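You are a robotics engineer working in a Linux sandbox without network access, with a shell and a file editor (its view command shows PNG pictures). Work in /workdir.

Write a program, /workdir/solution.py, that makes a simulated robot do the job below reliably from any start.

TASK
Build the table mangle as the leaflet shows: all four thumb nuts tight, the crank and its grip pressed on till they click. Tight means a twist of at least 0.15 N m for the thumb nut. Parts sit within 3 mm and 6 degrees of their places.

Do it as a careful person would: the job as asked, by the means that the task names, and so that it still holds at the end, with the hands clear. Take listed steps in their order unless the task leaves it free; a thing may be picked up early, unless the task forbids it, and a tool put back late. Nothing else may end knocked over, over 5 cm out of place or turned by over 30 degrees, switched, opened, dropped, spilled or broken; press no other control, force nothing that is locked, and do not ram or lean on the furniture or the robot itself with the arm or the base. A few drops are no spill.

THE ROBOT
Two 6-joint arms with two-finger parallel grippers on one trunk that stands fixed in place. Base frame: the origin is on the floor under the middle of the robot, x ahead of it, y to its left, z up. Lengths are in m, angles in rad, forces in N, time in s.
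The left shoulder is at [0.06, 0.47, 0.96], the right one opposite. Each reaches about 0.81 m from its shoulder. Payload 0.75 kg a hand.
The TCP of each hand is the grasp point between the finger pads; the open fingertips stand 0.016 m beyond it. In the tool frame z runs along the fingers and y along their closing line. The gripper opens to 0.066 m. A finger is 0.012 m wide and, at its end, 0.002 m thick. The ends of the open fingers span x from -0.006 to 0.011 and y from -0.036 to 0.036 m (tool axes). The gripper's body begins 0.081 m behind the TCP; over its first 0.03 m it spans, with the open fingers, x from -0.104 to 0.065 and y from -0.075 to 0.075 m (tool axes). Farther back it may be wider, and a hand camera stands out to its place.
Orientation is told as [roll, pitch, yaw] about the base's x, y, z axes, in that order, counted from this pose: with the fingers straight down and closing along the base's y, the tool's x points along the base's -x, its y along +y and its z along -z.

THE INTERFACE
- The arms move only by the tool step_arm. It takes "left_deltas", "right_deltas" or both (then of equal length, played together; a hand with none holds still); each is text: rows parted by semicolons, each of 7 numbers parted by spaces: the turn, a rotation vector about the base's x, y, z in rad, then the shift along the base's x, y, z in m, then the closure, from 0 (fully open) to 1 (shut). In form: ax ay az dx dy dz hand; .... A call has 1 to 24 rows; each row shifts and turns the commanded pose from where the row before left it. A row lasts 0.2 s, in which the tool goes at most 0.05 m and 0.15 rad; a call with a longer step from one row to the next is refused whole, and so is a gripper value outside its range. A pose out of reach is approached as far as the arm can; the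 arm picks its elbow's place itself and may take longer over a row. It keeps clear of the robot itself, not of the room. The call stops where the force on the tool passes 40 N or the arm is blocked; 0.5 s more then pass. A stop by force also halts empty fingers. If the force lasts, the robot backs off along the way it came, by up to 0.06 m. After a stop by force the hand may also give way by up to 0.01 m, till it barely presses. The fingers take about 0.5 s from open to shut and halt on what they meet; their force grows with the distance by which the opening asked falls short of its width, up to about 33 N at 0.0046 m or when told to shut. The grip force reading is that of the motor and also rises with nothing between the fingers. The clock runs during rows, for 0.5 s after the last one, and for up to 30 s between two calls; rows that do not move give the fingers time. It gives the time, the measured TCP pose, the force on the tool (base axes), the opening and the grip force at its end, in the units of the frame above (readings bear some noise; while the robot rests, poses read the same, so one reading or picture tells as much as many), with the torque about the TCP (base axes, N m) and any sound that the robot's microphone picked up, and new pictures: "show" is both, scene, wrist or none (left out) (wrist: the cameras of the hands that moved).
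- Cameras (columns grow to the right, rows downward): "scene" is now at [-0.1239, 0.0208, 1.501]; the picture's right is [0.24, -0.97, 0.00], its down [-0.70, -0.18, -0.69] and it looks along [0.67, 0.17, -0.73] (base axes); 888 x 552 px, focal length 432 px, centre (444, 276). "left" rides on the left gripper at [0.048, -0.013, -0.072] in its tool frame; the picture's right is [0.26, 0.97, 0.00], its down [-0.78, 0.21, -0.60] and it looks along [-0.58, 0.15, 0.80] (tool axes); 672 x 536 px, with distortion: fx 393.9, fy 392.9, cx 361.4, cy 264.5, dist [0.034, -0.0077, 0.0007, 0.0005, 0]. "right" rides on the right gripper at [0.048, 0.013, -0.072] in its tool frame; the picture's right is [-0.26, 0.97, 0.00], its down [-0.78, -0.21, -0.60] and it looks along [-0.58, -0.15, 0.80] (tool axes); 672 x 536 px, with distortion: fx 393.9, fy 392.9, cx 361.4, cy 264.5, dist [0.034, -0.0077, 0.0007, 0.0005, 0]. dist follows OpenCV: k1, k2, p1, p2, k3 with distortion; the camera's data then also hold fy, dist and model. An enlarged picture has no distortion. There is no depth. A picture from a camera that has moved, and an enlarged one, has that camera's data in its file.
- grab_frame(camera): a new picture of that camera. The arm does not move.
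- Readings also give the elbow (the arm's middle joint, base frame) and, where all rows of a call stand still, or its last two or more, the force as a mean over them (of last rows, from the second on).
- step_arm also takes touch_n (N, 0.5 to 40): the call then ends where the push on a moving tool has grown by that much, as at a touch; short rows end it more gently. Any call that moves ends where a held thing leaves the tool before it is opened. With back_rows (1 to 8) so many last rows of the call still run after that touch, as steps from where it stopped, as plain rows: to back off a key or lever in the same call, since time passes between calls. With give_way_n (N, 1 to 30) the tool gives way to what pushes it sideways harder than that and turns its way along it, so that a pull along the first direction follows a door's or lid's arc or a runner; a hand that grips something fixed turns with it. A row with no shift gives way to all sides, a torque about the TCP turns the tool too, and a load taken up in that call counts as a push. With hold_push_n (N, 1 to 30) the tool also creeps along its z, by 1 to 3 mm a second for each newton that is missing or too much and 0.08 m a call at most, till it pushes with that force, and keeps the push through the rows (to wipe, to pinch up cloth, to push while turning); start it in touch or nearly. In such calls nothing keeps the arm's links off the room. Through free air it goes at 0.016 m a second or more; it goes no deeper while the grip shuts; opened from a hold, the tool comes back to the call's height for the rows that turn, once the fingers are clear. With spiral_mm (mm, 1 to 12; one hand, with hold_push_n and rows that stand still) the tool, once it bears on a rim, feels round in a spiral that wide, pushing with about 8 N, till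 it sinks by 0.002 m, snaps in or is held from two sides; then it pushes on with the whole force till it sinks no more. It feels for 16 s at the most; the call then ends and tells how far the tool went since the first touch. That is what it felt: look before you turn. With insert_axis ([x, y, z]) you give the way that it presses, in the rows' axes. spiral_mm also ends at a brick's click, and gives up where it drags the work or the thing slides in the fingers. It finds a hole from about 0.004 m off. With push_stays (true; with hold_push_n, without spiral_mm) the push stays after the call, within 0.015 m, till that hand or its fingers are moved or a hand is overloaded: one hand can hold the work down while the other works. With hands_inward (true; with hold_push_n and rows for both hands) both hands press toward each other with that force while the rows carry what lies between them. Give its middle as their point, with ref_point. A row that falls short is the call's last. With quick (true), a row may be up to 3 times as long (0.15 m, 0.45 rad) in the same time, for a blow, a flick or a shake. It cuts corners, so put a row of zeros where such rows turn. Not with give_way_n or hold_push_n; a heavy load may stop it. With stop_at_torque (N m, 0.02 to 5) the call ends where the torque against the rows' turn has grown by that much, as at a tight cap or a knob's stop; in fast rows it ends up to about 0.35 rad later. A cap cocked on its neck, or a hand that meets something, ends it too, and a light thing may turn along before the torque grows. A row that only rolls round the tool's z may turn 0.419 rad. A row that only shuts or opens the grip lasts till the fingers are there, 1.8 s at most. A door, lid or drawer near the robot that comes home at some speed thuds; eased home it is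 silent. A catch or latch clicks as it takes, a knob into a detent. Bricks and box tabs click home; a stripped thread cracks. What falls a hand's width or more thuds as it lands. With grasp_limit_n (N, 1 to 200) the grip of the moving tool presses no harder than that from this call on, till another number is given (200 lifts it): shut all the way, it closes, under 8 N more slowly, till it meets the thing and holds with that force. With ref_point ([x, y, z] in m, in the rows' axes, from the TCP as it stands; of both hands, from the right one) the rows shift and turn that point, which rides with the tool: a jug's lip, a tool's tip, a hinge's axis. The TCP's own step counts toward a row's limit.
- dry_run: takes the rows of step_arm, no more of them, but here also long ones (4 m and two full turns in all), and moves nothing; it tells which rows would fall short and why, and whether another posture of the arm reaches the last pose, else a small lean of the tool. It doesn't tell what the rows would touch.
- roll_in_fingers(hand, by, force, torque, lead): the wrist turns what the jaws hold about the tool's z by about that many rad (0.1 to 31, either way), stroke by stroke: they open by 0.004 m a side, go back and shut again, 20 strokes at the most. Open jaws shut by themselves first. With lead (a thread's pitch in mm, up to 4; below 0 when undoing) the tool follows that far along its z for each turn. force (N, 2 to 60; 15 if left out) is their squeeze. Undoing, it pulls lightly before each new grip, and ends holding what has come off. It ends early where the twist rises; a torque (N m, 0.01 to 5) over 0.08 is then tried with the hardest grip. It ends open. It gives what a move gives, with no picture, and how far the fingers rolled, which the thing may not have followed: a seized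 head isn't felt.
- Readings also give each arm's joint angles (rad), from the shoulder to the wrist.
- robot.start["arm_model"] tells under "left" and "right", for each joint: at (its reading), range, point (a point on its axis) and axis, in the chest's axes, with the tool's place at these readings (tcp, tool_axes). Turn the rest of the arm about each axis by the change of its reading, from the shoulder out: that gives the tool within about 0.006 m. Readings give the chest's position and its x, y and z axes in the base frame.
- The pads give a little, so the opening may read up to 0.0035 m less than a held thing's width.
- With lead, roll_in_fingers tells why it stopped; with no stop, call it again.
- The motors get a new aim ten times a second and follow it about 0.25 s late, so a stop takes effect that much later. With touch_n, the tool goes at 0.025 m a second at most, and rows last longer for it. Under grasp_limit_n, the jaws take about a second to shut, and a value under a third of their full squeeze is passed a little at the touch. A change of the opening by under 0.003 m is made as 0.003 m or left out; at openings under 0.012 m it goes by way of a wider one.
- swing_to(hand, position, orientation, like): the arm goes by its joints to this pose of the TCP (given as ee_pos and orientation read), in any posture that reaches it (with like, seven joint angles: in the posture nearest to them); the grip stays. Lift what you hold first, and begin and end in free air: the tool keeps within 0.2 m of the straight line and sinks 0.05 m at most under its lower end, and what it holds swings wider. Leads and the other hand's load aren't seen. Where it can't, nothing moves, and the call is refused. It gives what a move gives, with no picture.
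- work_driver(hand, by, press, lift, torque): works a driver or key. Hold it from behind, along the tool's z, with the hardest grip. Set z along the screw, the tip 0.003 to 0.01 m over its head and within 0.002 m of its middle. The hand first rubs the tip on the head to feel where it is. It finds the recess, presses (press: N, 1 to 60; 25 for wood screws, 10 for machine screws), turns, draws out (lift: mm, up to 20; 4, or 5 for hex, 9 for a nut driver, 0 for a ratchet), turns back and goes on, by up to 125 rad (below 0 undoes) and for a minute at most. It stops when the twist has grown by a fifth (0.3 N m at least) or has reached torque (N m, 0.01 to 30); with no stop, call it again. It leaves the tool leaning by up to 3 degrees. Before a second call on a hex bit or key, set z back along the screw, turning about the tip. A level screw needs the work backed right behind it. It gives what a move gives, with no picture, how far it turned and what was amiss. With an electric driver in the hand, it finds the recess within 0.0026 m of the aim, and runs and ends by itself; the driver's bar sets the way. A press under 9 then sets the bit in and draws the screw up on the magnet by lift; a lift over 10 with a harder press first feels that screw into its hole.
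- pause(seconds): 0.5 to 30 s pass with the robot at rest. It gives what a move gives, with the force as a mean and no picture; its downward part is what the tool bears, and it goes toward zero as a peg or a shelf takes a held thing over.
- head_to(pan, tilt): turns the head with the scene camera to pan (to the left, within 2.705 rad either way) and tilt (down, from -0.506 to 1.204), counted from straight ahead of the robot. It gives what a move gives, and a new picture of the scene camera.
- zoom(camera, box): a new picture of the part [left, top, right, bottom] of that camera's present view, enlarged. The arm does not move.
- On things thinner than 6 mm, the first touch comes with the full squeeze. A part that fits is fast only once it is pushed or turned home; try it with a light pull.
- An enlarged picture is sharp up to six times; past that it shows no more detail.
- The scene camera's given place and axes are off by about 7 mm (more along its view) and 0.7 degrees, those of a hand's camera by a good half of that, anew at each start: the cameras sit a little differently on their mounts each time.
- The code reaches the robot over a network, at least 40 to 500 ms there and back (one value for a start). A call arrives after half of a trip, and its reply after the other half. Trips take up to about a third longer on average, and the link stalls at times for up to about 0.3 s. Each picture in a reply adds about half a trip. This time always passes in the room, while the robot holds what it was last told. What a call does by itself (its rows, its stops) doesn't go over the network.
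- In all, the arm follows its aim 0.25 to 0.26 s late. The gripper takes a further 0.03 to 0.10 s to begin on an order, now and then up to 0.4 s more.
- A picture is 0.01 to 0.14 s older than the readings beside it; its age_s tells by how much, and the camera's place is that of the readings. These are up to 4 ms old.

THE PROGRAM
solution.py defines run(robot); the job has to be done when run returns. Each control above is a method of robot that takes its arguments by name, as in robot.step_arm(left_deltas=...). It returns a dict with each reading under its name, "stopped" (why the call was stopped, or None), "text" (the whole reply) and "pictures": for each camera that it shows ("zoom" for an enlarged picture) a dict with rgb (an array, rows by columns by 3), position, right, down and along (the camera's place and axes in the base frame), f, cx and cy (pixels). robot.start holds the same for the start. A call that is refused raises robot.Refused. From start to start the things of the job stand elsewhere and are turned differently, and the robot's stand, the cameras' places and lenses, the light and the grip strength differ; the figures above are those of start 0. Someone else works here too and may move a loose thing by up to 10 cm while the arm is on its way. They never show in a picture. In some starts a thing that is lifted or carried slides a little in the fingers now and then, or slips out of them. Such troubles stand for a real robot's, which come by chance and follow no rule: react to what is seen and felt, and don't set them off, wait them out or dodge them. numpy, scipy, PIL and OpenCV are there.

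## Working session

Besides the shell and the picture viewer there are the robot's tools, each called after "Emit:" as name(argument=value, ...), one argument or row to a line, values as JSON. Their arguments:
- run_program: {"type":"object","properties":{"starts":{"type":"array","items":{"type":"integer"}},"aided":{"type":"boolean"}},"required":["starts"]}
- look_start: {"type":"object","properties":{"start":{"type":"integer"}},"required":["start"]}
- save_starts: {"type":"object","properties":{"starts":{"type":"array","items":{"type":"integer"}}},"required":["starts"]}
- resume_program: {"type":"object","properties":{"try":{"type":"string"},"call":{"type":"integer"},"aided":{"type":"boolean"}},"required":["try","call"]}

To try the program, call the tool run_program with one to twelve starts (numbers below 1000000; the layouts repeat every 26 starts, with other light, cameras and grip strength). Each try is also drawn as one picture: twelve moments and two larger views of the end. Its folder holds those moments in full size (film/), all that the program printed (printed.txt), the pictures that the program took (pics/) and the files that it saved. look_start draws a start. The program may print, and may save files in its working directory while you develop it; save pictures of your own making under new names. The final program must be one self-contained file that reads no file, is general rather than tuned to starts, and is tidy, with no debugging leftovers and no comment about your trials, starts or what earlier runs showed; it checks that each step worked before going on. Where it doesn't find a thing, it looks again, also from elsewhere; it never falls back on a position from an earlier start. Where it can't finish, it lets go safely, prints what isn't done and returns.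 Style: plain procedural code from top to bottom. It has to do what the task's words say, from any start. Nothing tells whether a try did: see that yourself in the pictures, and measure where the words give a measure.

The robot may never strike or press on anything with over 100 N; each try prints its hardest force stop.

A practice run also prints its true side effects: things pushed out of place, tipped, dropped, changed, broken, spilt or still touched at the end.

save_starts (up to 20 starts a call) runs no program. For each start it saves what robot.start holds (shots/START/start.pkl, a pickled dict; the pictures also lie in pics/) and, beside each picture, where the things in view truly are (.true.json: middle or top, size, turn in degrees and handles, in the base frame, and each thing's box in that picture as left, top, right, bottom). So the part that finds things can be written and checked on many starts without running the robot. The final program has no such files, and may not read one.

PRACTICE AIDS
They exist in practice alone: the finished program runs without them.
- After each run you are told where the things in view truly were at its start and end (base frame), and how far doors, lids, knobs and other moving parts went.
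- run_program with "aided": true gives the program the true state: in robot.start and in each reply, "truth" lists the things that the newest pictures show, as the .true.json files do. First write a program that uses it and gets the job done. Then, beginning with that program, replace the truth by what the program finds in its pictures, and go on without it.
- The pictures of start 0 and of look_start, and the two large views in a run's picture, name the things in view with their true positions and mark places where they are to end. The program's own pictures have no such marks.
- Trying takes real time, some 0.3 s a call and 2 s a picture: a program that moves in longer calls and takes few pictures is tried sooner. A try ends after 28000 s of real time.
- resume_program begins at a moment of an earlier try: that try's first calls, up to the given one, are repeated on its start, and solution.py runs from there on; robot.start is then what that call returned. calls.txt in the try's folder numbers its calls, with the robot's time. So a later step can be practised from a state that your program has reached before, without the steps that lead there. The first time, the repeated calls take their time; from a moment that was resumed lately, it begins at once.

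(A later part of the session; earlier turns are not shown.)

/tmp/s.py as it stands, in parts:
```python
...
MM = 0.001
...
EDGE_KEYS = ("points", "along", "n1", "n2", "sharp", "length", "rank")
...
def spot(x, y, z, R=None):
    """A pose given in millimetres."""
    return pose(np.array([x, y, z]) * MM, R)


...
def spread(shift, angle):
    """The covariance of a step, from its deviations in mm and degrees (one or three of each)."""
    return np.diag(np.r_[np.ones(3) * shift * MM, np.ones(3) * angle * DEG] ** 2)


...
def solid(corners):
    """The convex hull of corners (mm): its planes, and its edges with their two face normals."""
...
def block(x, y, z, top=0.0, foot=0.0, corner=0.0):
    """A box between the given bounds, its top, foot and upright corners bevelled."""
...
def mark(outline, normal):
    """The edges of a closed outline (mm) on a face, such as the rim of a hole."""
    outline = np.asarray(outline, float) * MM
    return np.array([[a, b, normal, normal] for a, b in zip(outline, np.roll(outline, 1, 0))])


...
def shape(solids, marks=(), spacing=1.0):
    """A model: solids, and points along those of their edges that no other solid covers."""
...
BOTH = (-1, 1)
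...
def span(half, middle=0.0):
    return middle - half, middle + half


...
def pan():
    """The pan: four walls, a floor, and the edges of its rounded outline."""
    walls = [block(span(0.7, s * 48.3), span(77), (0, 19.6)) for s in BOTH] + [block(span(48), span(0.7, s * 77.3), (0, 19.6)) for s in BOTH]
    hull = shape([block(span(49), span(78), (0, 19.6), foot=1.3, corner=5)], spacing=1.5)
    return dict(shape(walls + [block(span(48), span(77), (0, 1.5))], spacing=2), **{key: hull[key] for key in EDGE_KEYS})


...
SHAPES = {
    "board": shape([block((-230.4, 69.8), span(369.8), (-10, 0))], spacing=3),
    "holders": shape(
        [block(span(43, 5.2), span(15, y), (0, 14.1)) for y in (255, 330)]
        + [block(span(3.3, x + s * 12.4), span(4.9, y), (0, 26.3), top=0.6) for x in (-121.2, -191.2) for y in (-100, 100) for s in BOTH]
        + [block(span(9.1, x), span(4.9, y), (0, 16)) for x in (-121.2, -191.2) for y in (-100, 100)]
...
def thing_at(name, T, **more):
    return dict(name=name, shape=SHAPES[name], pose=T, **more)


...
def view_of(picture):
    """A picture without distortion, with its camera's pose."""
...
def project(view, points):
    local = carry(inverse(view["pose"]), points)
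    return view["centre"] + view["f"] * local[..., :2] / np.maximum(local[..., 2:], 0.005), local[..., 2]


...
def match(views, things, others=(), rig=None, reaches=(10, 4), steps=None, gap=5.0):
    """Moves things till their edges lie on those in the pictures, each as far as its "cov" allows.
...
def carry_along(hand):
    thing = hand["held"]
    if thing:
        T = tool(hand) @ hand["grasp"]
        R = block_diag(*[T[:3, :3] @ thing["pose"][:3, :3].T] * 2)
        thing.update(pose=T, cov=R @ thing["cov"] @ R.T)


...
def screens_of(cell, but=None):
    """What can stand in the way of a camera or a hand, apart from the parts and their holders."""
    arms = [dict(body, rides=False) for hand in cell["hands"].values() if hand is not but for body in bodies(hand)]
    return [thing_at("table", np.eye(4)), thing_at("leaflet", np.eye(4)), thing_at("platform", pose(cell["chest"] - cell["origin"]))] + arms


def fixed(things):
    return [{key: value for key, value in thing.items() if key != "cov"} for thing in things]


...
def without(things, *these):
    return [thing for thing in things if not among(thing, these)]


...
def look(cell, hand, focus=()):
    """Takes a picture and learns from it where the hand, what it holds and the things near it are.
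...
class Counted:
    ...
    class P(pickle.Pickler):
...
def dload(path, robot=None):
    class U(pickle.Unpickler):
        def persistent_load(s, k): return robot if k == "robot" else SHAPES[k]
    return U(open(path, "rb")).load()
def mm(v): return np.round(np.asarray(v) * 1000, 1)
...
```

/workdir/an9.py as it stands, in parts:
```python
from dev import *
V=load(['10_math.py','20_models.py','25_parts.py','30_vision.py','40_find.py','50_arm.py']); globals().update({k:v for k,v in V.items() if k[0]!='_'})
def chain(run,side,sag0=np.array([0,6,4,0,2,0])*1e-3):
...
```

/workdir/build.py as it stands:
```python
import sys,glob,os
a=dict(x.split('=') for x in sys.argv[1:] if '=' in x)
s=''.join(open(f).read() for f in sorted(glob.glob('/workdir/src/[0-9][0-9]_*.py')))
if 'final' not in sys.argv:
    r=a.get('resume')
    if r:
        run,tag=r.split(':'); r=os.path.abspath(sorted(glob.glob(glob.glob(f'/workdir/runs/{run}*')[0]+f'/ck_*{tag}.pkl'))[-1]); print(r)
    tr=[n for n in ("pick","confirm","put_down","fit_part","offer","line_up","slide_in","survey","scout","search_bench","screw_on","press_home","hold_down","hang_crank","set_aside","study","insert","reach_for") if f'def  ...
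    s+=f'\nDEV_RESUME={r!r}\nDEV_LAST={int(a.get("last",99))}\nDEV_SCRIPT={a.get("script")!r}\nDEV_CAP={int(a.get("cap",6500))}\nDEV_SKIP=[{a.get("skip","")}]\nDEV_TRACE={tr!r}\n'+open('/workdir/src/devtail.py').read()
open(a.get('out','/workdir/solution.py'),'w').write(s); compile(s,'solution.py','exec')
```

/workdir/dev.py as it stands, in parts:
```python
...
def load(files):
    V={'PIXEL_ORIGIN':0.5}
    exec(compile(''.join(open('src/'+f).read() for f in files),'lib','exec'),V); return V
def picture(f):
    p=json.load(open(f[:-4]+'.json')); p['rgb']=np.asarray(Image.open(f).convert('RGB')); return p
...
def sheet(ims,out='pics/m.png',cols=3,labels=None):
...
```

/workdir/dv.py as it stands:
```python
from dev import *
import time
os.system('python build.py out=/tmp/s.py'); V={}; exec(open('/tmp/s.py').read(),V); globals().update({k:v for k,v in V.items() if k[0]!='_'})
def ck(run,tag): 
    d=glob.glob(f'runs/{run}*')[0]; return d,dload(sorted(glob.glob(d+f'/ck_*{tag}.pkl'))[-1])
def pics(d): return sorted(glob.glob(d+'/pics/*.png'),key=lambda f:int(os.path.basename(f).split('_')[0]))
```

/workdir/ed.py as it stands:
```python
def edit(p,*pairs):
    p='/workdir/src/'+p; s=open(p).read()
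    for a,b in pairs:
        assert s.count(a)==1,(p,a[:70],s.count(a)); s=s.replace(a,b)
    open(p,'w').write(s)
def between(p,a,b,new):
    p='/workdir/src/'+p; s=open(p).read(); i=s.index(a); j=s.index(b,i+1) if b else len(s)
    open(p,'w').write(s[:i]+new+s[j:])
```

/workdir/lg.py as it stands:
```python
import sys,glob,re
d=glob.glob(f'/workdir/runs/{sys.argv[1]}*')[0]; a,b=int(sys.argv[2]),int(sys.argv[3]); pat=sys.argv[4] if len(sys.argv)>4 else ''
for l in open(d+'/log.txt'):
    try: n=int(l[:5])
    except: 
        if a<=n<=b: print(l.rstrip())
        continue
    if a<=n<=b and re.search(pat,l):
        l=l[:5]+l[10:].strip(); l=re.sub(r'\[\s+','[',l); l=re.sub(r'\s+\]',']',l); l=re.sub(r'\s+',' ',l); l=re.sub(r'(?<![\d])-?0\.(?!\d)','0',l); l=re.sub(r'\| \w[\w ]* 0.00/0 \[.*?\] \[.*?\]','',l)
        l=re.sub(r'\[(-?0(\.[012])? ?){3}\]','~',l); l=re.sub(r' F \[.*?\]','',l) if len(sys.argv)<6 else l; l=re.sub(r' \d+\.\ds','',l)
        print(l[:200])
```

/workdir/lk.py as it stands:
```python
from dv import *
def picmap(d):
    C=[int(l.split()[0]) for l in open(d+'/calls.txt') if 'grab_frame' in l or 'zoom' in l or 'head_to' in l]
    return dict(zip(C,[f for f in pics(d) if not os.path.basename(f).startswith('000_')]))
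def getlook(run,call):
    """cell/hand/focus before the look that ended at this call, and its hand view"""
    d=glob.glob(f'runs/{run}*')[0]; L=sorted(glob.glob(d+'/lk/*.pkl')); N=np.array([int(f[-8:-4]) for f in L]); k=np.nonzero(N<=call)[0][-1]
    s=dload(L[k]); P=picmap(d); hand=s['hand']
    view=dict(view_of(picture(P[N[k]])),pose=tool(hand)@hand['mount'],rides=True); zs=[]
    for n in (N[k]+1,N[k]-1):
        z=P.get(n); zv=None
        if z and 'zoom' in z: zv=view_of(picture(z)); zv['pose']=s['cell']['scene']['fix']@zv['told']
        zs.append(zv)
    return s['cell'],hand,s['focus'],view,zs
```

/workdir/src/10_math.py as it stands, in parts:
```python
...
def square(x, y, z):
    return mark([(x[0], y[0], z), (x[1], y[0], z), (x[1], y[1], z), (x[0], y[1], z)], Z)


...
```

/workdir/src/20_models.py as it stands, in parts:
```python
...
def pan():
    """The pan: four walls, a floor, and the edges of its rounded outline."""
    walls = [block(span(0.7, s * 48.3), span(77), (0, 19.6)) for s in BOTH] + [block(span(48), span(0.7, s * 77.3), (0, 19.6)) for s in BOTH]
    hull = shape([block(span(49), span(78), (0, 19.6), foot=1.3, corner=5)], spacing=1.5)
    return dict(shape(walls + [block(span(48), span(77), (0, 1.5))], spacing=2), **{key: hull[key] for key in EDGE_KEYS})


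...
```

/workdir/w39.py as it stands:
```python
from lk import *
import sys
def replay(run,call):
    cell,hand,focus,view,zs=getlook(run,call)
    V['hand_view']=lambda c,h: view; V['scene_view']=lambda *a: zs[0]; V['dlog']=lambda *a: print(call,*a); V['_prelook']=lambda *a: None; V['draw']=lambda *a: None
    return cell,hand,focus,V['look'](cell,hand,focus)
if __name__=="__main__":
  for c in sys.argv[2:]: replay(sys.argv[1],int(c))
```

View /workdir/pics/m.png

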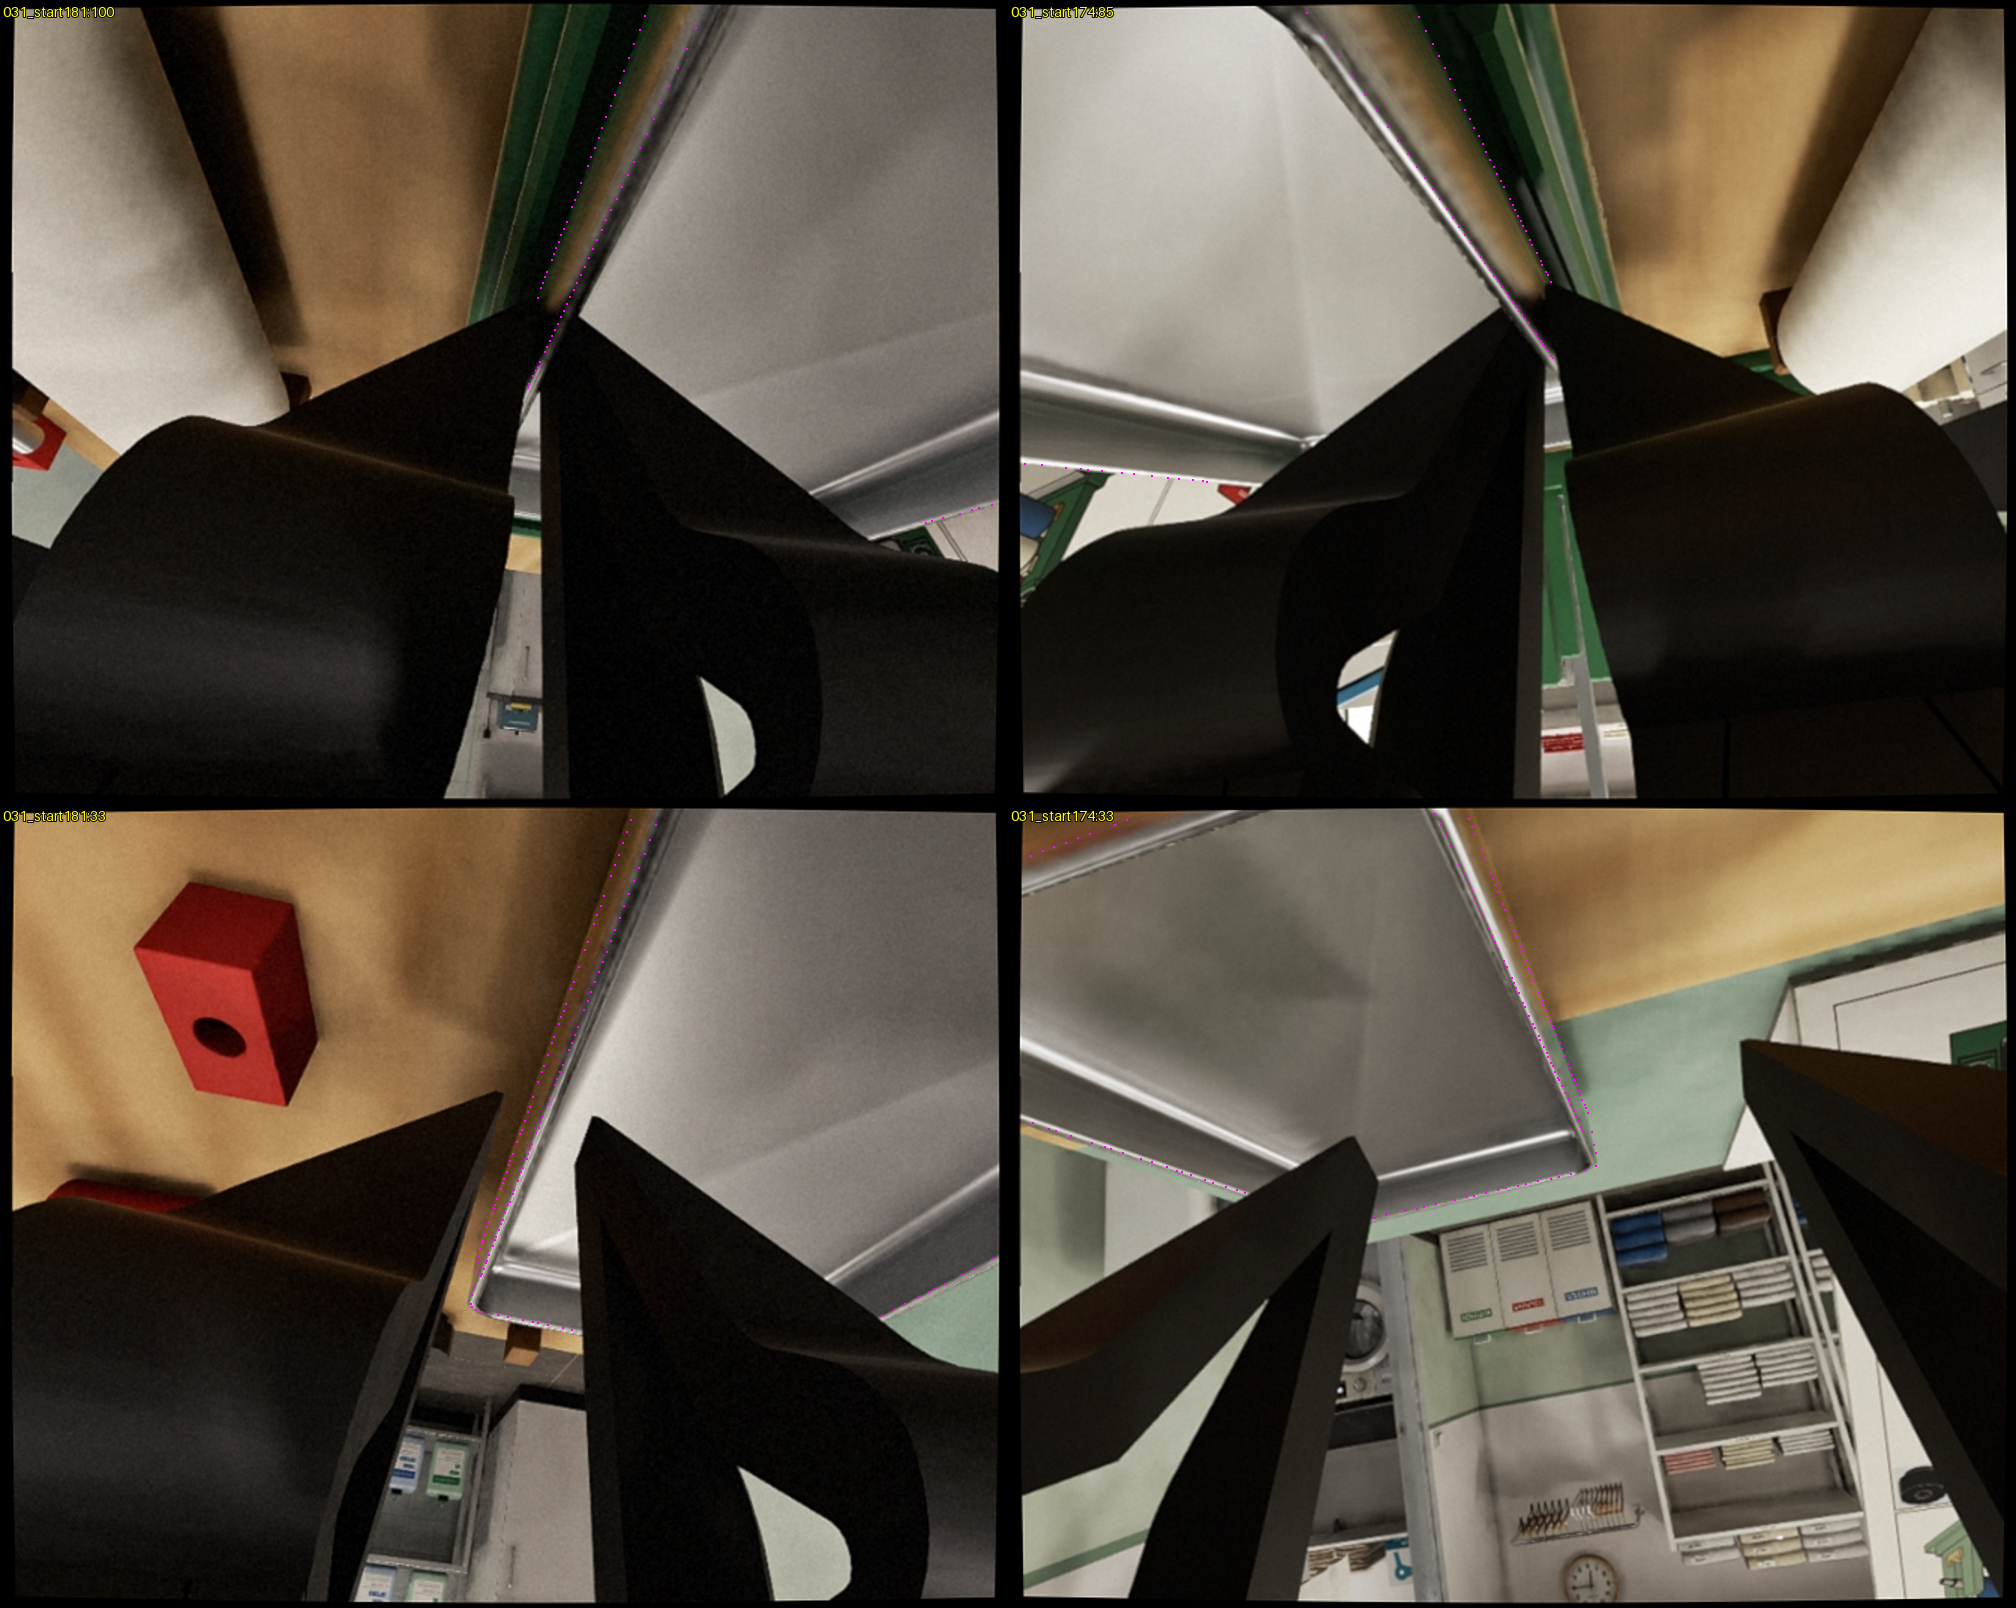

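```bash
cd /workdir && cat > w49.py <<'E'
from lk import *
import sys,pickle
from PIL import ImageDraw
D=[]
for run in ['031_start181','031_start174','031_start156','031_start170','030_start105','030_start130','030_start137','030_start152','029_start107','029_start116','029_start127']:
    d=glob.glob(f'runs/{run}*')[0]; P=picmap(d)
    try: s=dload(glob.glob(d+'/ck_*s01.pkl')[0])
    except Exception as e: print(run,e); continue
    c=s['cell']; call=s['calls']; p=c['mounted']['drip pan',0]; p['shape']=SHAPES['drip pan']
    vs=[view_of(picture(P[k])) for k in (call-1,call) if k in P and 'zoom' in P[k]]
    if len(vs)<2: print(run,'no'); continue
    vs=[dict(v,pose=c['scene']['fix']@v['told'],rides=True) for v in vs]
    fit=match(vs,fixed(without(c['things'],p)),[p]+screens_of(c),{'pivot':vs[0]['pose'][:3,3],'cov':spread(1.5,.1)},(6,4))
    D.append((run,[dict(v,smooth={},rides=False) for v in fit['views']],p['pose'],[(t['name'],t['pose']) for t in without(c['things'],p)]))
pickle.dump(D,open('/tmp/pan.pkl','wb'))
E
python w49.py; cat > w50.py <<'E'
from dv import *
import pickle
from PIL import ImageDraw
D=pickle.load(open('/tmp/pan.pkl','rb')); ims=[];lab=[]; S=10
for run,vs,T,oth in D[:8]:
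    for v,y0 in zip(vs,(-78,78)):
        ys,xs=np.meshgrid(y0+12-np.arange(24*S)/S,-25-np.arange(45*S)/S)
        px=project(v,np.dstack([xs,ys,0*xs+35.5])*MM)[0].astype(np.float32)
        im=Image.fromarray(cv2.remap(v['rgb'],px,None,cv2.INTER_CUBIC)); dr=ImageDraw.Draw(im)
        for y in range(y0-12,y0+13):
            u=(y0+12-y)*S; dr.line([u,0,u,14 if y%5==0 else 6],fill=(255,0,0)); 
            if y%5==0: dr.text((u-8,16),str(y),fill=(255,0,0))
        for x in range(-70,-25):
            w=(-25-x)*S; dr.line([0,w,14 if x%5==0 else 6,w],fill=(255,0,0))
            if x%5==0: dr.text((16,w-5),str(x),fill=(255,0,0))
        ims.append(im); lab.append('')
    print(run,mm(T[:2,3]))
    ims[-2:]=ims[-2:][::-1]
sheet(ims,cols=8,labels=lab)
E
python w50.py
```

```text
029_start107 list index out of range
029_start116 list index out of range
031_start181 [ 0.1 -1.3]
031_start174 [-2.2  0.1]
031_start156 [-0.9 -1.2]
031_start170 [-1.2 -1. ]
030_start105 [-0.8 -0.1]
030_start130 [-0.3  0. ]
030_start137 [-0.4  0.1]
030_start152 [-0.4  0.1]
```

View /workdir/pics/m.png

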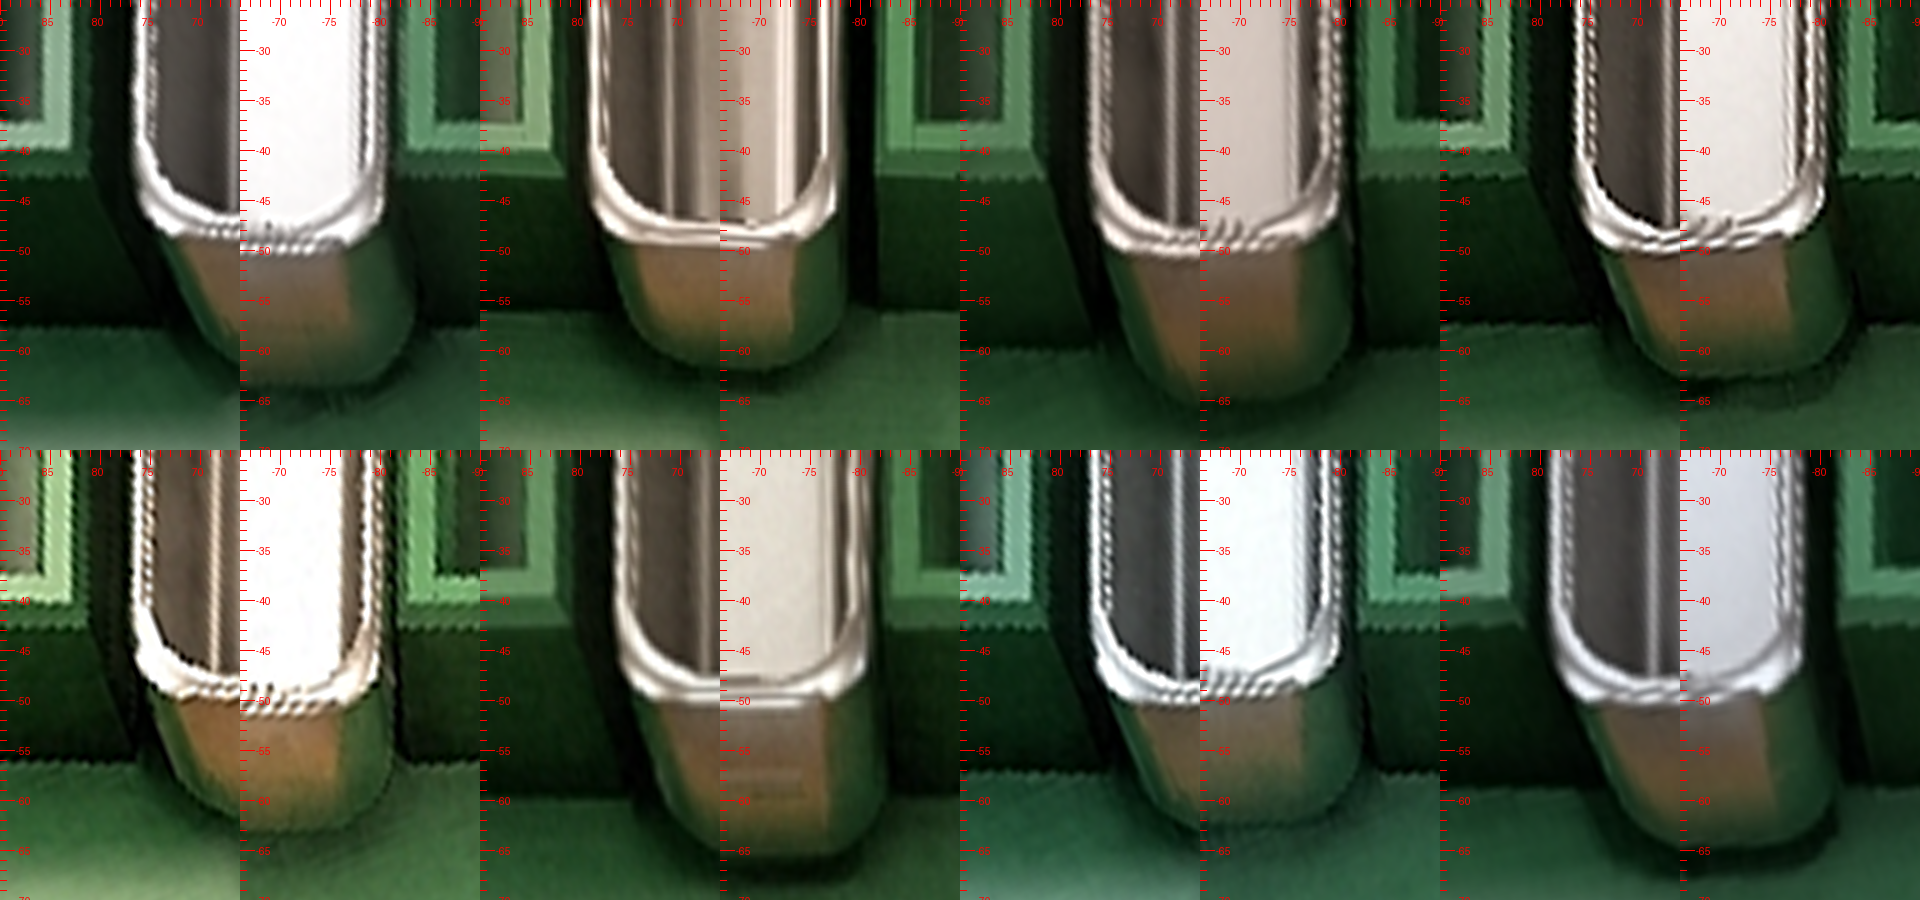

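```bash
cd /workdir && sed -n 84,135p src/10_math.py; sed -n 157,211p src/10_math.py
```

```text
    return pose(pivot + step[:3] - R @ pivot, R)


def step_of(motion, pivot):
    return np.r_[carry(motion, pivot) - pivot, turn_vector(motion[:3, :3])]


def about(point, vector):
    """The motion that turns by a rotation vector about a point."""
    return nudge(np.r_[0, 0, 0, vector], point)


def spread(shift, angle):
    """The covariance of a step, from its deviations in mm and degrees (one or three of each)."""
    return np.diag(np.r_[np.ones(3) * shift * MM, np.ones(3) * angle * DEG] ** 2)


# ---------------------------------------------------------------- solid models

def solid(corners):
    """The convex hull of corners (mm): its planes, and its edges with their two face normals."""
    corners = np.unique(np.round(np.asarray(corners, float), 6), axis=0) * MM
    hull = ConvexHull(corners)
    edges = []
    for face, (triangle, neighbours) in enumerate(zip(hull.simplices, hull.neighbors)):
        for k, other in enumerate(neighbours):
            n1, n2 = hull.equations[face, :3], hull.equations[other, :3]
            if other > face and n1 @ n2 < 0.9999:
                edges.append([corners[triangle[k - 1]], corners[triangle[k - 2]], n1, n2])
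    distinct = np.unique(np.round(hull.equations, 4) + 0.0, axis=0, return_index=True)[1]
    return {"planes": hull.equations[distinct], "corners": corners[hull.vertices], "edges": np.array(edges)}


def block(x, y, z, top=0.0, foot=0.0, corner=0.0):
    """A box between the given bounds, its top, foot and upright corners bevelled."""
    def outline(inset, height):
        (x0, x1), (y0, y1) = sorted(x), sorted(y)
        arc = np.linspace(0, np.pi / 2, 5)
        radius = max(corner - inset, 0.0)
        keep = inset + radius
        return [(cx + sx * radius * np.cos(a), cy + sy * radius * np.sin(a), height) for a in arc
                for cx, sx in ((x0 + keep, -1), (x1 - keep, 1)) for cy, sy in ((y0 + keep, -1), (y1 - keep, 1))]
    return solid(outline(foot, z[0]) + outline(0, z[0] + foot) + outline(0, z[1] - top) + outline(top, z[1]))


def circle(radius, centre, axis):
    count = 48 if radius > 12 else 32 if radius > 5 else 20
    a = np.arange(count)[:, None] * 2 * np.pi / count
    u = unit(np.cross(axis, X if abs(axis[0]) < 0.9 else Y))
    return np.asarray(centre) + radius * 1.003 * (np.cos(a) * u + np.sin(a) * np.cross(axis, u))


def depth_in(body, points):
    """How deep points lie in a solid (below zero: outside)."""
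    return -(points @ body["planes"][:, :3].T + body["planes"][:, 3]).max(axis=1)


def wire(solids, spacing):
    """Points along all edges of the solids, for finding collisions."""
    points = np.vstack([np.linspace(a, b, int(norm(b - a) / (spacing * MM)) + 2) for body in solids for a, b in body["edges"][:, :2]])
    return points[np.unique(np.round(points / (spacing * MM)), axis=0, return_index=True)[1]]


def shape(solids, marks=(), spacing=1.0):
    """A model: solids, and points along those of their edges that no other solid covers."""
    rows = []
    for index, edges in enumerate([body["edges"] for body in solids] + list(marks)):
        lengths = np.linalg.norm(edges[:, 1] - edges[:, 0], axis=1)
        counts = np.maximum(1, np.round(lengths / (spacing * MM))).astype(int)
        share = np.concatenate([(np.arange(n) + 0.5) / n for n in counts])[:, None]
        a, b, n1, n2 = np.repeat(edges, counts, axis=0).transpose(1, 0, 2)
        points, free = a + share * (b - a), np.ones(len(a), bool)
        for other in solids[:index] + solids[index + 1:] if index < len(solids) else []:
            for out, back in ((n1, n2), (n2, n1)):
                free &= depth_in(other, points + 0.1 * MM * (out - 0.5 * unit(back - out * (out * back).sum(1)[:, None]))) < 0
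        sharp = ((n1 * n2).sum(1) < 0.9) | (index >= len(solids))
        rows.append(np.c_[points, unit(b - a), n1, n2, sharp, np.repeat(lengths / counts, counts)][free])
    rows = np.vstack(rows)
    corners = np.vstack([body["corners"] for body in solids])
    low, high = corners.min(0), corners.max(0)
    return {"solids": solids, "points": rows[:, :3], "along": rows[:, 3:6], "n1": rows[:, 6:9], "n2": rows[:, 9:12],
            "sharp": rows[:, 12] > 0, "length": rows[:, 13], "rank": np.arange(len(rows)) * 0.6180339887 % 1,
            "corners": corners, "wire": wire(solids, 2 * spacing), "low": low, "high": high, "middle": (low + high) / 2, "radius": norm(high - low) / 2}


def middle_of(thing):
    return carry(thing["pose"], thing["shape"]["middle"])


def gap_between(a, b, limit):
    """About how far two things are apart (below zero: how deep they overlap), limit at the most."""
    for p, q in ((a, b), (b, a)):
        middle = carry(inverse(q["pose"]), middle_of(p))
        if norm(middle - np.clip(middle, q["shape"]["low"], q["shape"]["high"])) > p["shape"]["radius"] + limit:
            return limit
    for p, q in ((a, b), (b, a)):
        points = carry(inverse(q["pose"]) @ p["pose"], p["shape"]["wire"])
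        points = points[np.all((points > q["shape"]["low"] - limit) & (points < q["shape"]["high"] + limit), axis=1)]
        for body in q["shape"]["solids"] if len(points) else ():
            limit = min(limit, -depth_in(body, points).max())
    return limit


def gap_to(thing, others, limit):
    for other in others:
        limit = gap_between(thing, other, max(limit, 0.0)) if limit > 0 else limit
    return limit
```

```bash
cd /workdir && cat > w51.py <<'E'
from dv import *
import pickle
D=pickle.load(open('/tmp/pan.pkl','rb'))
def rounded(a,b,r,z):
    return [(sx*(a-r)+r*np.cos(t),sy*(b-r)+r*np.sin(t),z) for k,(sx,sy) in enumerate(((1,1),(-1,1),(-1,-1),(1,-1))) for t in np.linspace(0,np.pi/2,5)+k*np.pi/2]
def model(p):
    walls = [block(span(0.7, s * 48.3), span(77), (0, 19.6)) for s in BOTH] + [block(span(48), span(0.7, s * 77.3), (0, 19.6)) for s in BOTH]
    hull=shape([solid(rounded(p['a'],p['b'],p['r'],p['z'])+rounded(p['a3'],p['b3'],p['r3'],p['z3']))],[mark(rounded(p['a2'],p['b2'],p['r2'],p['z2']),Z)],spacing=1.5)
    return dict(shape(walls + [block(span(48), span(77), (0, 1.5))], spacing=2), **{key: hull[key] for key in EDGE_KEYS})
p=dict(a=49.5,b=78.5,r=5,z=19.6,a2=47.4,b2=76.4,r2=5,z2=19.7,a3=48.5,b3=77.5,r3=5,z3=.5)
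Y0=[-1.9,.7,-1.6,-2,-1.9,-2.2,-1.7,.3,0]
poses=[spot(0,y,16.2,T[:3,:3]) for (run,vs,T,oth),y in zip(D,Y0)][:8]
def total(p,upd=False):
    sh=model(p); s=0
    for k,((run,vs,T,oth),P) in enumerate(zip(D,poses)):
        others=[thing_at(n,Q) for n,Q in oth if n=='base']
        f=match(vs,[dict(thing_at('drip pan',P),shape=sh,cov=spread((1,1,.02),(.02,.02,1)))],others,None,(6,4) if upd else (3,),gap=4); s+=f['score']
        if upd: poses[k]=f['things'][0]['pose']
    return s/len(poses)
best=total(p,True); best=total(p,True); best=total(p); print(best,[mm(P[:2,3]) for P in poses])
for it in range(2):
    for k in p:
        ds=np.array([-1.2,-.8,-.4,0,.4,.8,1.2])*(2 if k[0]=='r' else 1)*(1 if it==0 else .5)
        vals=[total(dict(p,**{k:p[k]+d})) for d in ds]; p[k]+=ds[np.argmax(vals)]; print(k,round(p[k],2),np.round(vals,3).tolist(),flush=True)
    total(p,True); print([mm(P[:2,3]) for P in poses])
E
time python w51.py
```

```text
0.7159173140027322 [array([-0.2, -2.3]), array([0.1, 0.5]), array([ 0.3, -1.4]), array([-0.7, -1.9]), array([-1.6, -2. ]), array([-1.1, -2.3]), array([-0.7, -1.3]), array([-1. ,  0.4])]
a 50.3 [0.723, 0.712, 0.711, 0.716, 0.738, 0.766, 0.744]
b 78.5 [0.753, 0.751, 0.745, 0.766, 0.761, 0.731, 0.707]
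r 7.4 [0.754, 0.758, 0.763, 0.766, 0.769, 0.771, 0.771]
z 20.0 [0.65, 0.697, 0.743, 0.771, 0.773, 0.749, 0.717]
a2 47.4 [0.667, 0.696, 0.741, 0.773, 0.767, 0.758, 0.74]
b2 76.4 [0.692, 0.714, 0.746, 0.773, 0.746, 0.74, 0.739]
r2 5.0 [0.772, 0.771, 0.773, 0.773, 0.771, 0.77, 0.77]
z2 20.1 [0.72, 0.747, 0.757, 0.773, 0.774, 0.745, 0.698]
a3 48.5 [0.773, 0.772, 0.772, 0.774, 0.761, 0.757, 0.762]
b3 76.3 [0.775, 0.772, 0.772, 0.774, 0.774, 0.77, 0.765]
r3 5.8 [0.775, 0.775, 0.775, 0.775, 0.777, 0.776, 0.776]
z3 1.3 [0.768, 0.774, 0.776, 0.777, 0.777, 0.778, 0.775]
[array([-0.5, -2.5]), array([0.1, 0.4]), array([ 0.2, -1.4]), array([-0.8, -2. ]), array([-1.5, -2.1]), array([-1.3, -2.5]), array([-0.8, -1.4]), array([-1.3,  0.3])]
a 50.3 [0.732, 0.752, 0.77, 0.779, 0.773, 0.751, 0.725]
b 78.7 [0.741, 0.748, 0.765, 0.779, 0.784, 0.774, 0.752]
r 7.4 [0.778, 0.781, 0.783, 0.784, 0.783, 0.782, 0.781]
z 20.2 [0.735, 0.756, 0.772, 0.784, 0.787, 0.781, 0.768]
a2 47.4 [0.727, 0.753, 0.773, 0.787, 0.785, 0.776, 0.763]
b2 76.4 [0.735, 0.762, 0.783, 0.787, 0.772, 0.756, 0.749]
r2 4.6 [0.785, 0.786, 0.787, 0.787, 0.786, 0.785, 0.785]
z2 20.1 [0.752, 0.77, 0.781, 0.787, 0.782, 0.772, 0.753]
a3 47.9 [0.787, 0.787, 0.787, 0.787, 0.787, 0.771, 0.772]
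b3 75.7 [0.787, 0.787, 0.787, 0.787, 0.787, 0.785, 0.784]
r3 6.6 [0.786, 0.787, 0.787, 0.787, 0.786, 0.788, 0.787]
z3 1.7 [0.788, 0.788, 0.788, 0.788, 0.788, 0.788, 0.785]
[array([-0.6, -2.6]), array([-0. ,  0.4]), array([ 0. , -1.5]), array([-1., -2.]), array([-1.6, -2.1]), array([-1.3, -2.5]), array([-0.8, -1.4]), array([-1.3,  0.2])]
real	0m13.977s
user	0m14.078s
sys	0m0.140s
```

```bash
cd /workdir && python - <<'E'
from ed import *
edit('10_math.py',('''def block(x, y, z, top=0.0, foot=0.0, corner=0.0):
    """A box between the given bounds, its top, foot and upright corners bevelled."""
    def outline(inset, height):
        (x0, x1), (y0, y1) = sorted(x), sorted(y)
        arc = np.linspace(0, np.pi / 2, 5)
        radius = max(corner - inset, 0.0)
        keep = inset + radius
        return [(cx + sx * radius * np.cos(a), cy + sy * radius * np.sin(a), height) for a in arc
                for cx, sx in ((x0 + keep, -1), (x1 - keep, 1)) for cy, sy in ((y0 + keep, -1), (y1 - keep, 1))]
    return solid(outline(foot, z[0]) + outline(0, z[0] + foot) + outline(0, z[1] - top) + outline(top, z[1]))
''','''def oblong(x, y, height, corner=0.0, inset=0.0):
    """The outline of a level rectangle between the given bounds, its corners rounded."""
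    radius = max(corner - inset, 0.0)
    (x0, x1), (y0, y1) = (np.sort(bounds) + np.array([1, -1]) * (inset + radius) for bounds in (x, y))
    return [(cx + radius * np.cos(a), cy + radius * np.sin(a), height) for k, (cx, cy) in enumerate(((x1, y1), (x0, y1), (x0, y0), (x1, y0)))
            for a in (k + np.linspace(0, 1, 5 if radius else 1)) * np.pi / 2]


def block(x, y, z, top=0.0, foot=0.0, corner=0.0):
    """A box between the given bounds, its top, foot and upright corners bevelled."""
    return solid([point for inset, height in ((foot, z[0]), (0, z[0] + foot), (0, z[1] - top), (top, z[1])) for point in oblong(x, y, height, corner, inset)])
'''),('''    return mark([(x[0], y[0], z), (x[1], y[0], z), (x[1], y[1], z), (x[0], y[1], z)], Z)''','''    return mark(oblong(x, y, z), Z)'''))
edit('20_models.py',('''    """The pan: four walls, a floor, and the edges of its rounded outline."""''','''    """The pan: four walls, a floor, and the edges of its rounded foot and rolled rim."""'''),
('''    hull = shape([block(span(49), span(78), (0, 19.6), foot=1.3, corner=5)], spacing=1.5)
''','''    hull = shape([solid(oblong(span(48.5), span(77.2), 1, 6) + oblong(span(50.2), span(78.7), 20.1, 7))],
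                 [mark(oblong(span(47.4), span(76.4), 20.1, 5), Z)], spacing=1.5)
'''))
E
cat > w52.py <<'E'
from w39 import *
import pickle,re
D=pickle.load(open('/tmp/pan.pkl','rb'))
for run,vs,T,oth in D:
    others=[thing_at(n,Q) for n,Q in oth if n=='base']
    print(run,mm(T[:2,3]),[ (mm(f['things'][0]['pose'][:2,3]),round(f['score'],2)) for y in (-2.5,0,2.5) for f in [match(vs,[dict(thing_at('drip pan',spot(0,y,16.2)),cov=spread((1.2,1.5,1),.8))],others,None,(10,6,4))]])
E
python w52.py | sed 's/array//g; s/np.float64//g'
cat > w53.py <<'E'
from w39 import *
import re
for run in sys.argv[1:]:
    d=glob.glob(f'runs/{run}*')[0]; L=open(d+'/log.txt').read().split('\n'); n=[int(l.split()[0]) for l in L if 'slide_in = True' in l and int(l.split()[0])<int([k for k in L if '=== STEP 1 ' in k][0].split()[0])][-1]
    calls=[int(l.split()[0]) for l in L if re.match(r'\s*\d+\s+\d+\s+look.*held.*base',l) and int(l.split()[0])<=n][-8:]; g=None; out=[]
    for call in calls:
        cell,hand,focus,view,zs=getlook(run,call); old=hand['held']['pose'].copy()
        if g is not None: hand['grasp']=g; carry_along(hand)
        V['hand_view']=lambda c,h: view; V['scene_view']=lambda *a: zs[0]; V['dlog']=lambda *a: None; V['_prelook']=lambda *a: None; V['draw']=lambda *a: None
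        V['look'](cell,hand,focus); g=hand['grasp']; out.append('%s>%s %.2f'%(mm(old[:2,3]),mm(hand['held']['pose'][:2,3]),hand['held']['score']))
    print(run,out[0],out[3],out[-1])
os.system('rm -rf ov lk log.txt')
E
python w53.py 031_start181 031_start174 031_start156 031_start170 030_start105 030_start130 030_start137 030_start152
```

```text
031_start181 [ 0.1 -1.3] [(([-0.5, -2.6]), (0.8)), (([-0.2, -2.5]), (0.8)), (([-0.1, -1.4]), (0.7))]
031_start174 [-2.2  0.1] [(([-0.7, -2. ]), (0.72)), (([0.1, 0.5]), (0.85)), (([0.4, 2.7]), (0.82))]
031_start156 [-0.9 -1.2] [(([-0.3, -1.4]), (0.79)), (([-0.2, -1.4]), (0.79)), (([-0.7,  0.7]), (0.7))]
031_start170 [-1.2 -1. ] [(([-0.6, -2. ]), (0.84)), (([-0.5, -2. ]), (0.85)), (([ 0.4, -1.4]), (0.81))]
030_start105 [-0.8 -0.1] [(([ 0.6, -2.2]), (0.79)), (([ 0.7, -2.2]), (0.79)), (([ 1.3, -0.7]), (0.71))]
030_start130 [-0.3  0. ] [(([-0.6, -2.4]), (0.75)), (([-0.6, -2.4]), (0.75)), (([-1.3,  1.2]), (0.64))]
030_start137 [-0.4  0.1] [(([ 0.1, -1.4]), (0.77)), (([ 0.2, -1.4]), (0.77)), (([ 0.3, -1.3]), (0.77))]
030_start152 [-0.4  0.1] [(([-0.9,  0.3]), (0.78)), (([-0.7,  0.4]), (0.78)), (([-0.5,  0.5]), (0.78))]
029_start127 [1.7 1.5] [(([-0.1, -3.8]), (0.71)), (([1.2, 1.8]), (0.83)), (([1.3, 1.8]), (0.83))]
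031_start181 [-1.   0.4]>[-1.1 -1.6] 0.61 [-0.2  0.1]>[-0.4 -2.5] 0.67 [-0.4 -0.5]>[-0.5 -2.5] 0.57
031_start174 [-1.1 -0.8]>[-0.9  0.6] 0.70 [0.5 0.7]>[0.5 1.3] 0.71 [-0.5  0.1]>[-0.2  0.6] 0.73
031_start156 [-2.1  1.6]>[-2.1  1. ] 0.55 [ 2.3 -0.6]>[ 2.9 -2.7] 0.72 [-0.8  0.2]>[-0.4 -1.4] 0.74
031_start170 [-1.6 -1. ]>[-1.7 -2. ] 0.77 [-0.5  1. ]>[-0.8 -1.4] 0.77 [0.  0.4]>[-0.2 -2. ] 0.77
030_start105 [ 2.2 -0.3]>[ 1.8 -0.3] 0.56 [-0.5  0.6]>[ 0.5 -1.2] 0.68 [0.1 0. ]>[ 1.1 -1.4] 0.70
030_start130 [0.6 0.5]>[1.  1.4] 0.67 [1.7 0.6]>[ 2.4 -0.9] 0.65 [0.  0.4]>[-0.6 -1.4] 0.53
030_start137 [-2.7  0.9]>[-1.9 -0.8] 0.67 [1.3 1.7]>[ 1.4 -0.5] 0.67 [-0.4 -0.4]>[-0.1 -1.5] 0.68
030_start152 [-0.1  0.3]>[-0.2  0.3] 0.74 [0.4 0.2]>[0.  0.3] 0.70 [0.1 0.5]>[-0.1 -0.5] 0.72
```

```bash
cd /workdir && python lg.py 031_start156 894 1337 "plan|slide_to|stance|watch|wrench|screw_on|seated|STOP|reach_for|LOST" F | cut -c1-130 | head -90
```

```text
 894 seated True [-0.7 -0.9 159.4] [-0.1 -0.3 -0.1] seat [-1.4 -0.1 159.2] ~
 894 plan thumb nut [-84.1 -141.1 0.4] ~ left cost 1.9 n1 w22 z@pick [8. 0 -6.] z@stop [5. -5. -6.] goal
 894 plan thumb nut [-214.4 -254.5 -0.3] [0.1 -0.1 2.9] left cost 1.4 n1 w22 z@pick [7. -3. -6.] z@stop [5. -5. -6.] goal
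 894 plan thumb nut [-105.1 -295.3 -0.3] [0.1 0.1 -0.3] right cost 7.4 n2 w22 z@pick [0 0 -10.] z@stop [0 0 -10.] [-205. -195. 0]
 894 plan thumb nut [-214.6 -358.8 0] [-0.7 -0.1 3.1] right cost 7.4 n2 w22 z@pick [0 0 -10.] z@stop [0 0 -10.] [-205. -195. 0]
 907 reach_for = True
 910 plan thumb nut [-211.6 -253.7 44.4] [-0.1 -0.6 5.] left cost 0.7 n1 w22 z@pick [7. -3. -6.] z@stop [5. -5. -6.] goal
 919 slide_to 4.0 True [1. -0.5 6.1]
 925 seated True [23. -95. 173.9] [-0.7 -0.3 0] seat [22.5 -94.7 167.5] ~
 925 stance ('left', 51)
 944 reach_for = True
 964 watch 4.9 in tool [3.1 -1. 16.9]
 983 watch 4.3 in tool [5.5 -0.4 16.3]
 998 watch 3.8 in tool [6.9 -1.7 16.9]
1015 watch 3.2 in tool [6.3 -0.6 15.8]
1024 wrench 0.13
1030 wrench 0.20
1041 wrench 0.12
1063 watch 2.5 in tool [8. 2.5 18.8]
1073 wrench 0.11
1082 wrench 0.13
1102 watch 1.9 in tool [6.2 2.7 18.2]
1114 wrench 0.00
1117 screw_on = False
1117 stance ('left', 51)
1133 reach_for = True
1159 watch 1.6 in tool [6.2 0.5 15.3]
1169 wrench 0.12
1177 wrench 0.00
1199 watch 1.3 in tool [5.3 3.9 16.9]
1212 wrench 0.14
1221 wrench 0.24
1231 wrench 0.07
1245 watch 0.7 in tool [7.4 2.1 18.]
1254 watch 0.5 in tool [7.2 -0.1 16.9]
1264 wrench 0.25
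1275 wrench 0.07
1288 watch 0.3 in tool [8.5 1.4 17.1]
1298 wrench 0.18
1305 wrench 0.18
1313 wrench 0.16
1322 watch 0.1 in tool [5.9 1. 17.9]
1334 wrench 0.00
1337 screw_on = False
1337 plan thumb nut [-84.1 -140.8 0.4] ~ left cost 0.6 n1 w22 z@pick [4. -3. -9.] z@stop [5. -1. -9.] goal
1337 plan thumb nut [-105. -295.4 0] [0.2 0.3 -0.2] right cost 6.6 n2 w22 z@pick [0 0 -10.] z@stop [0 0 -10.] [-205. -195. 0]
1337 plan thumb nut [-214.3 -358.3 0.5] [-0.4 0.1 3.5] right cost 6.6 n2 w22 z@pick [0 0 -10.] z@stop [0 0 -10.] [-205. -195. 0]
```

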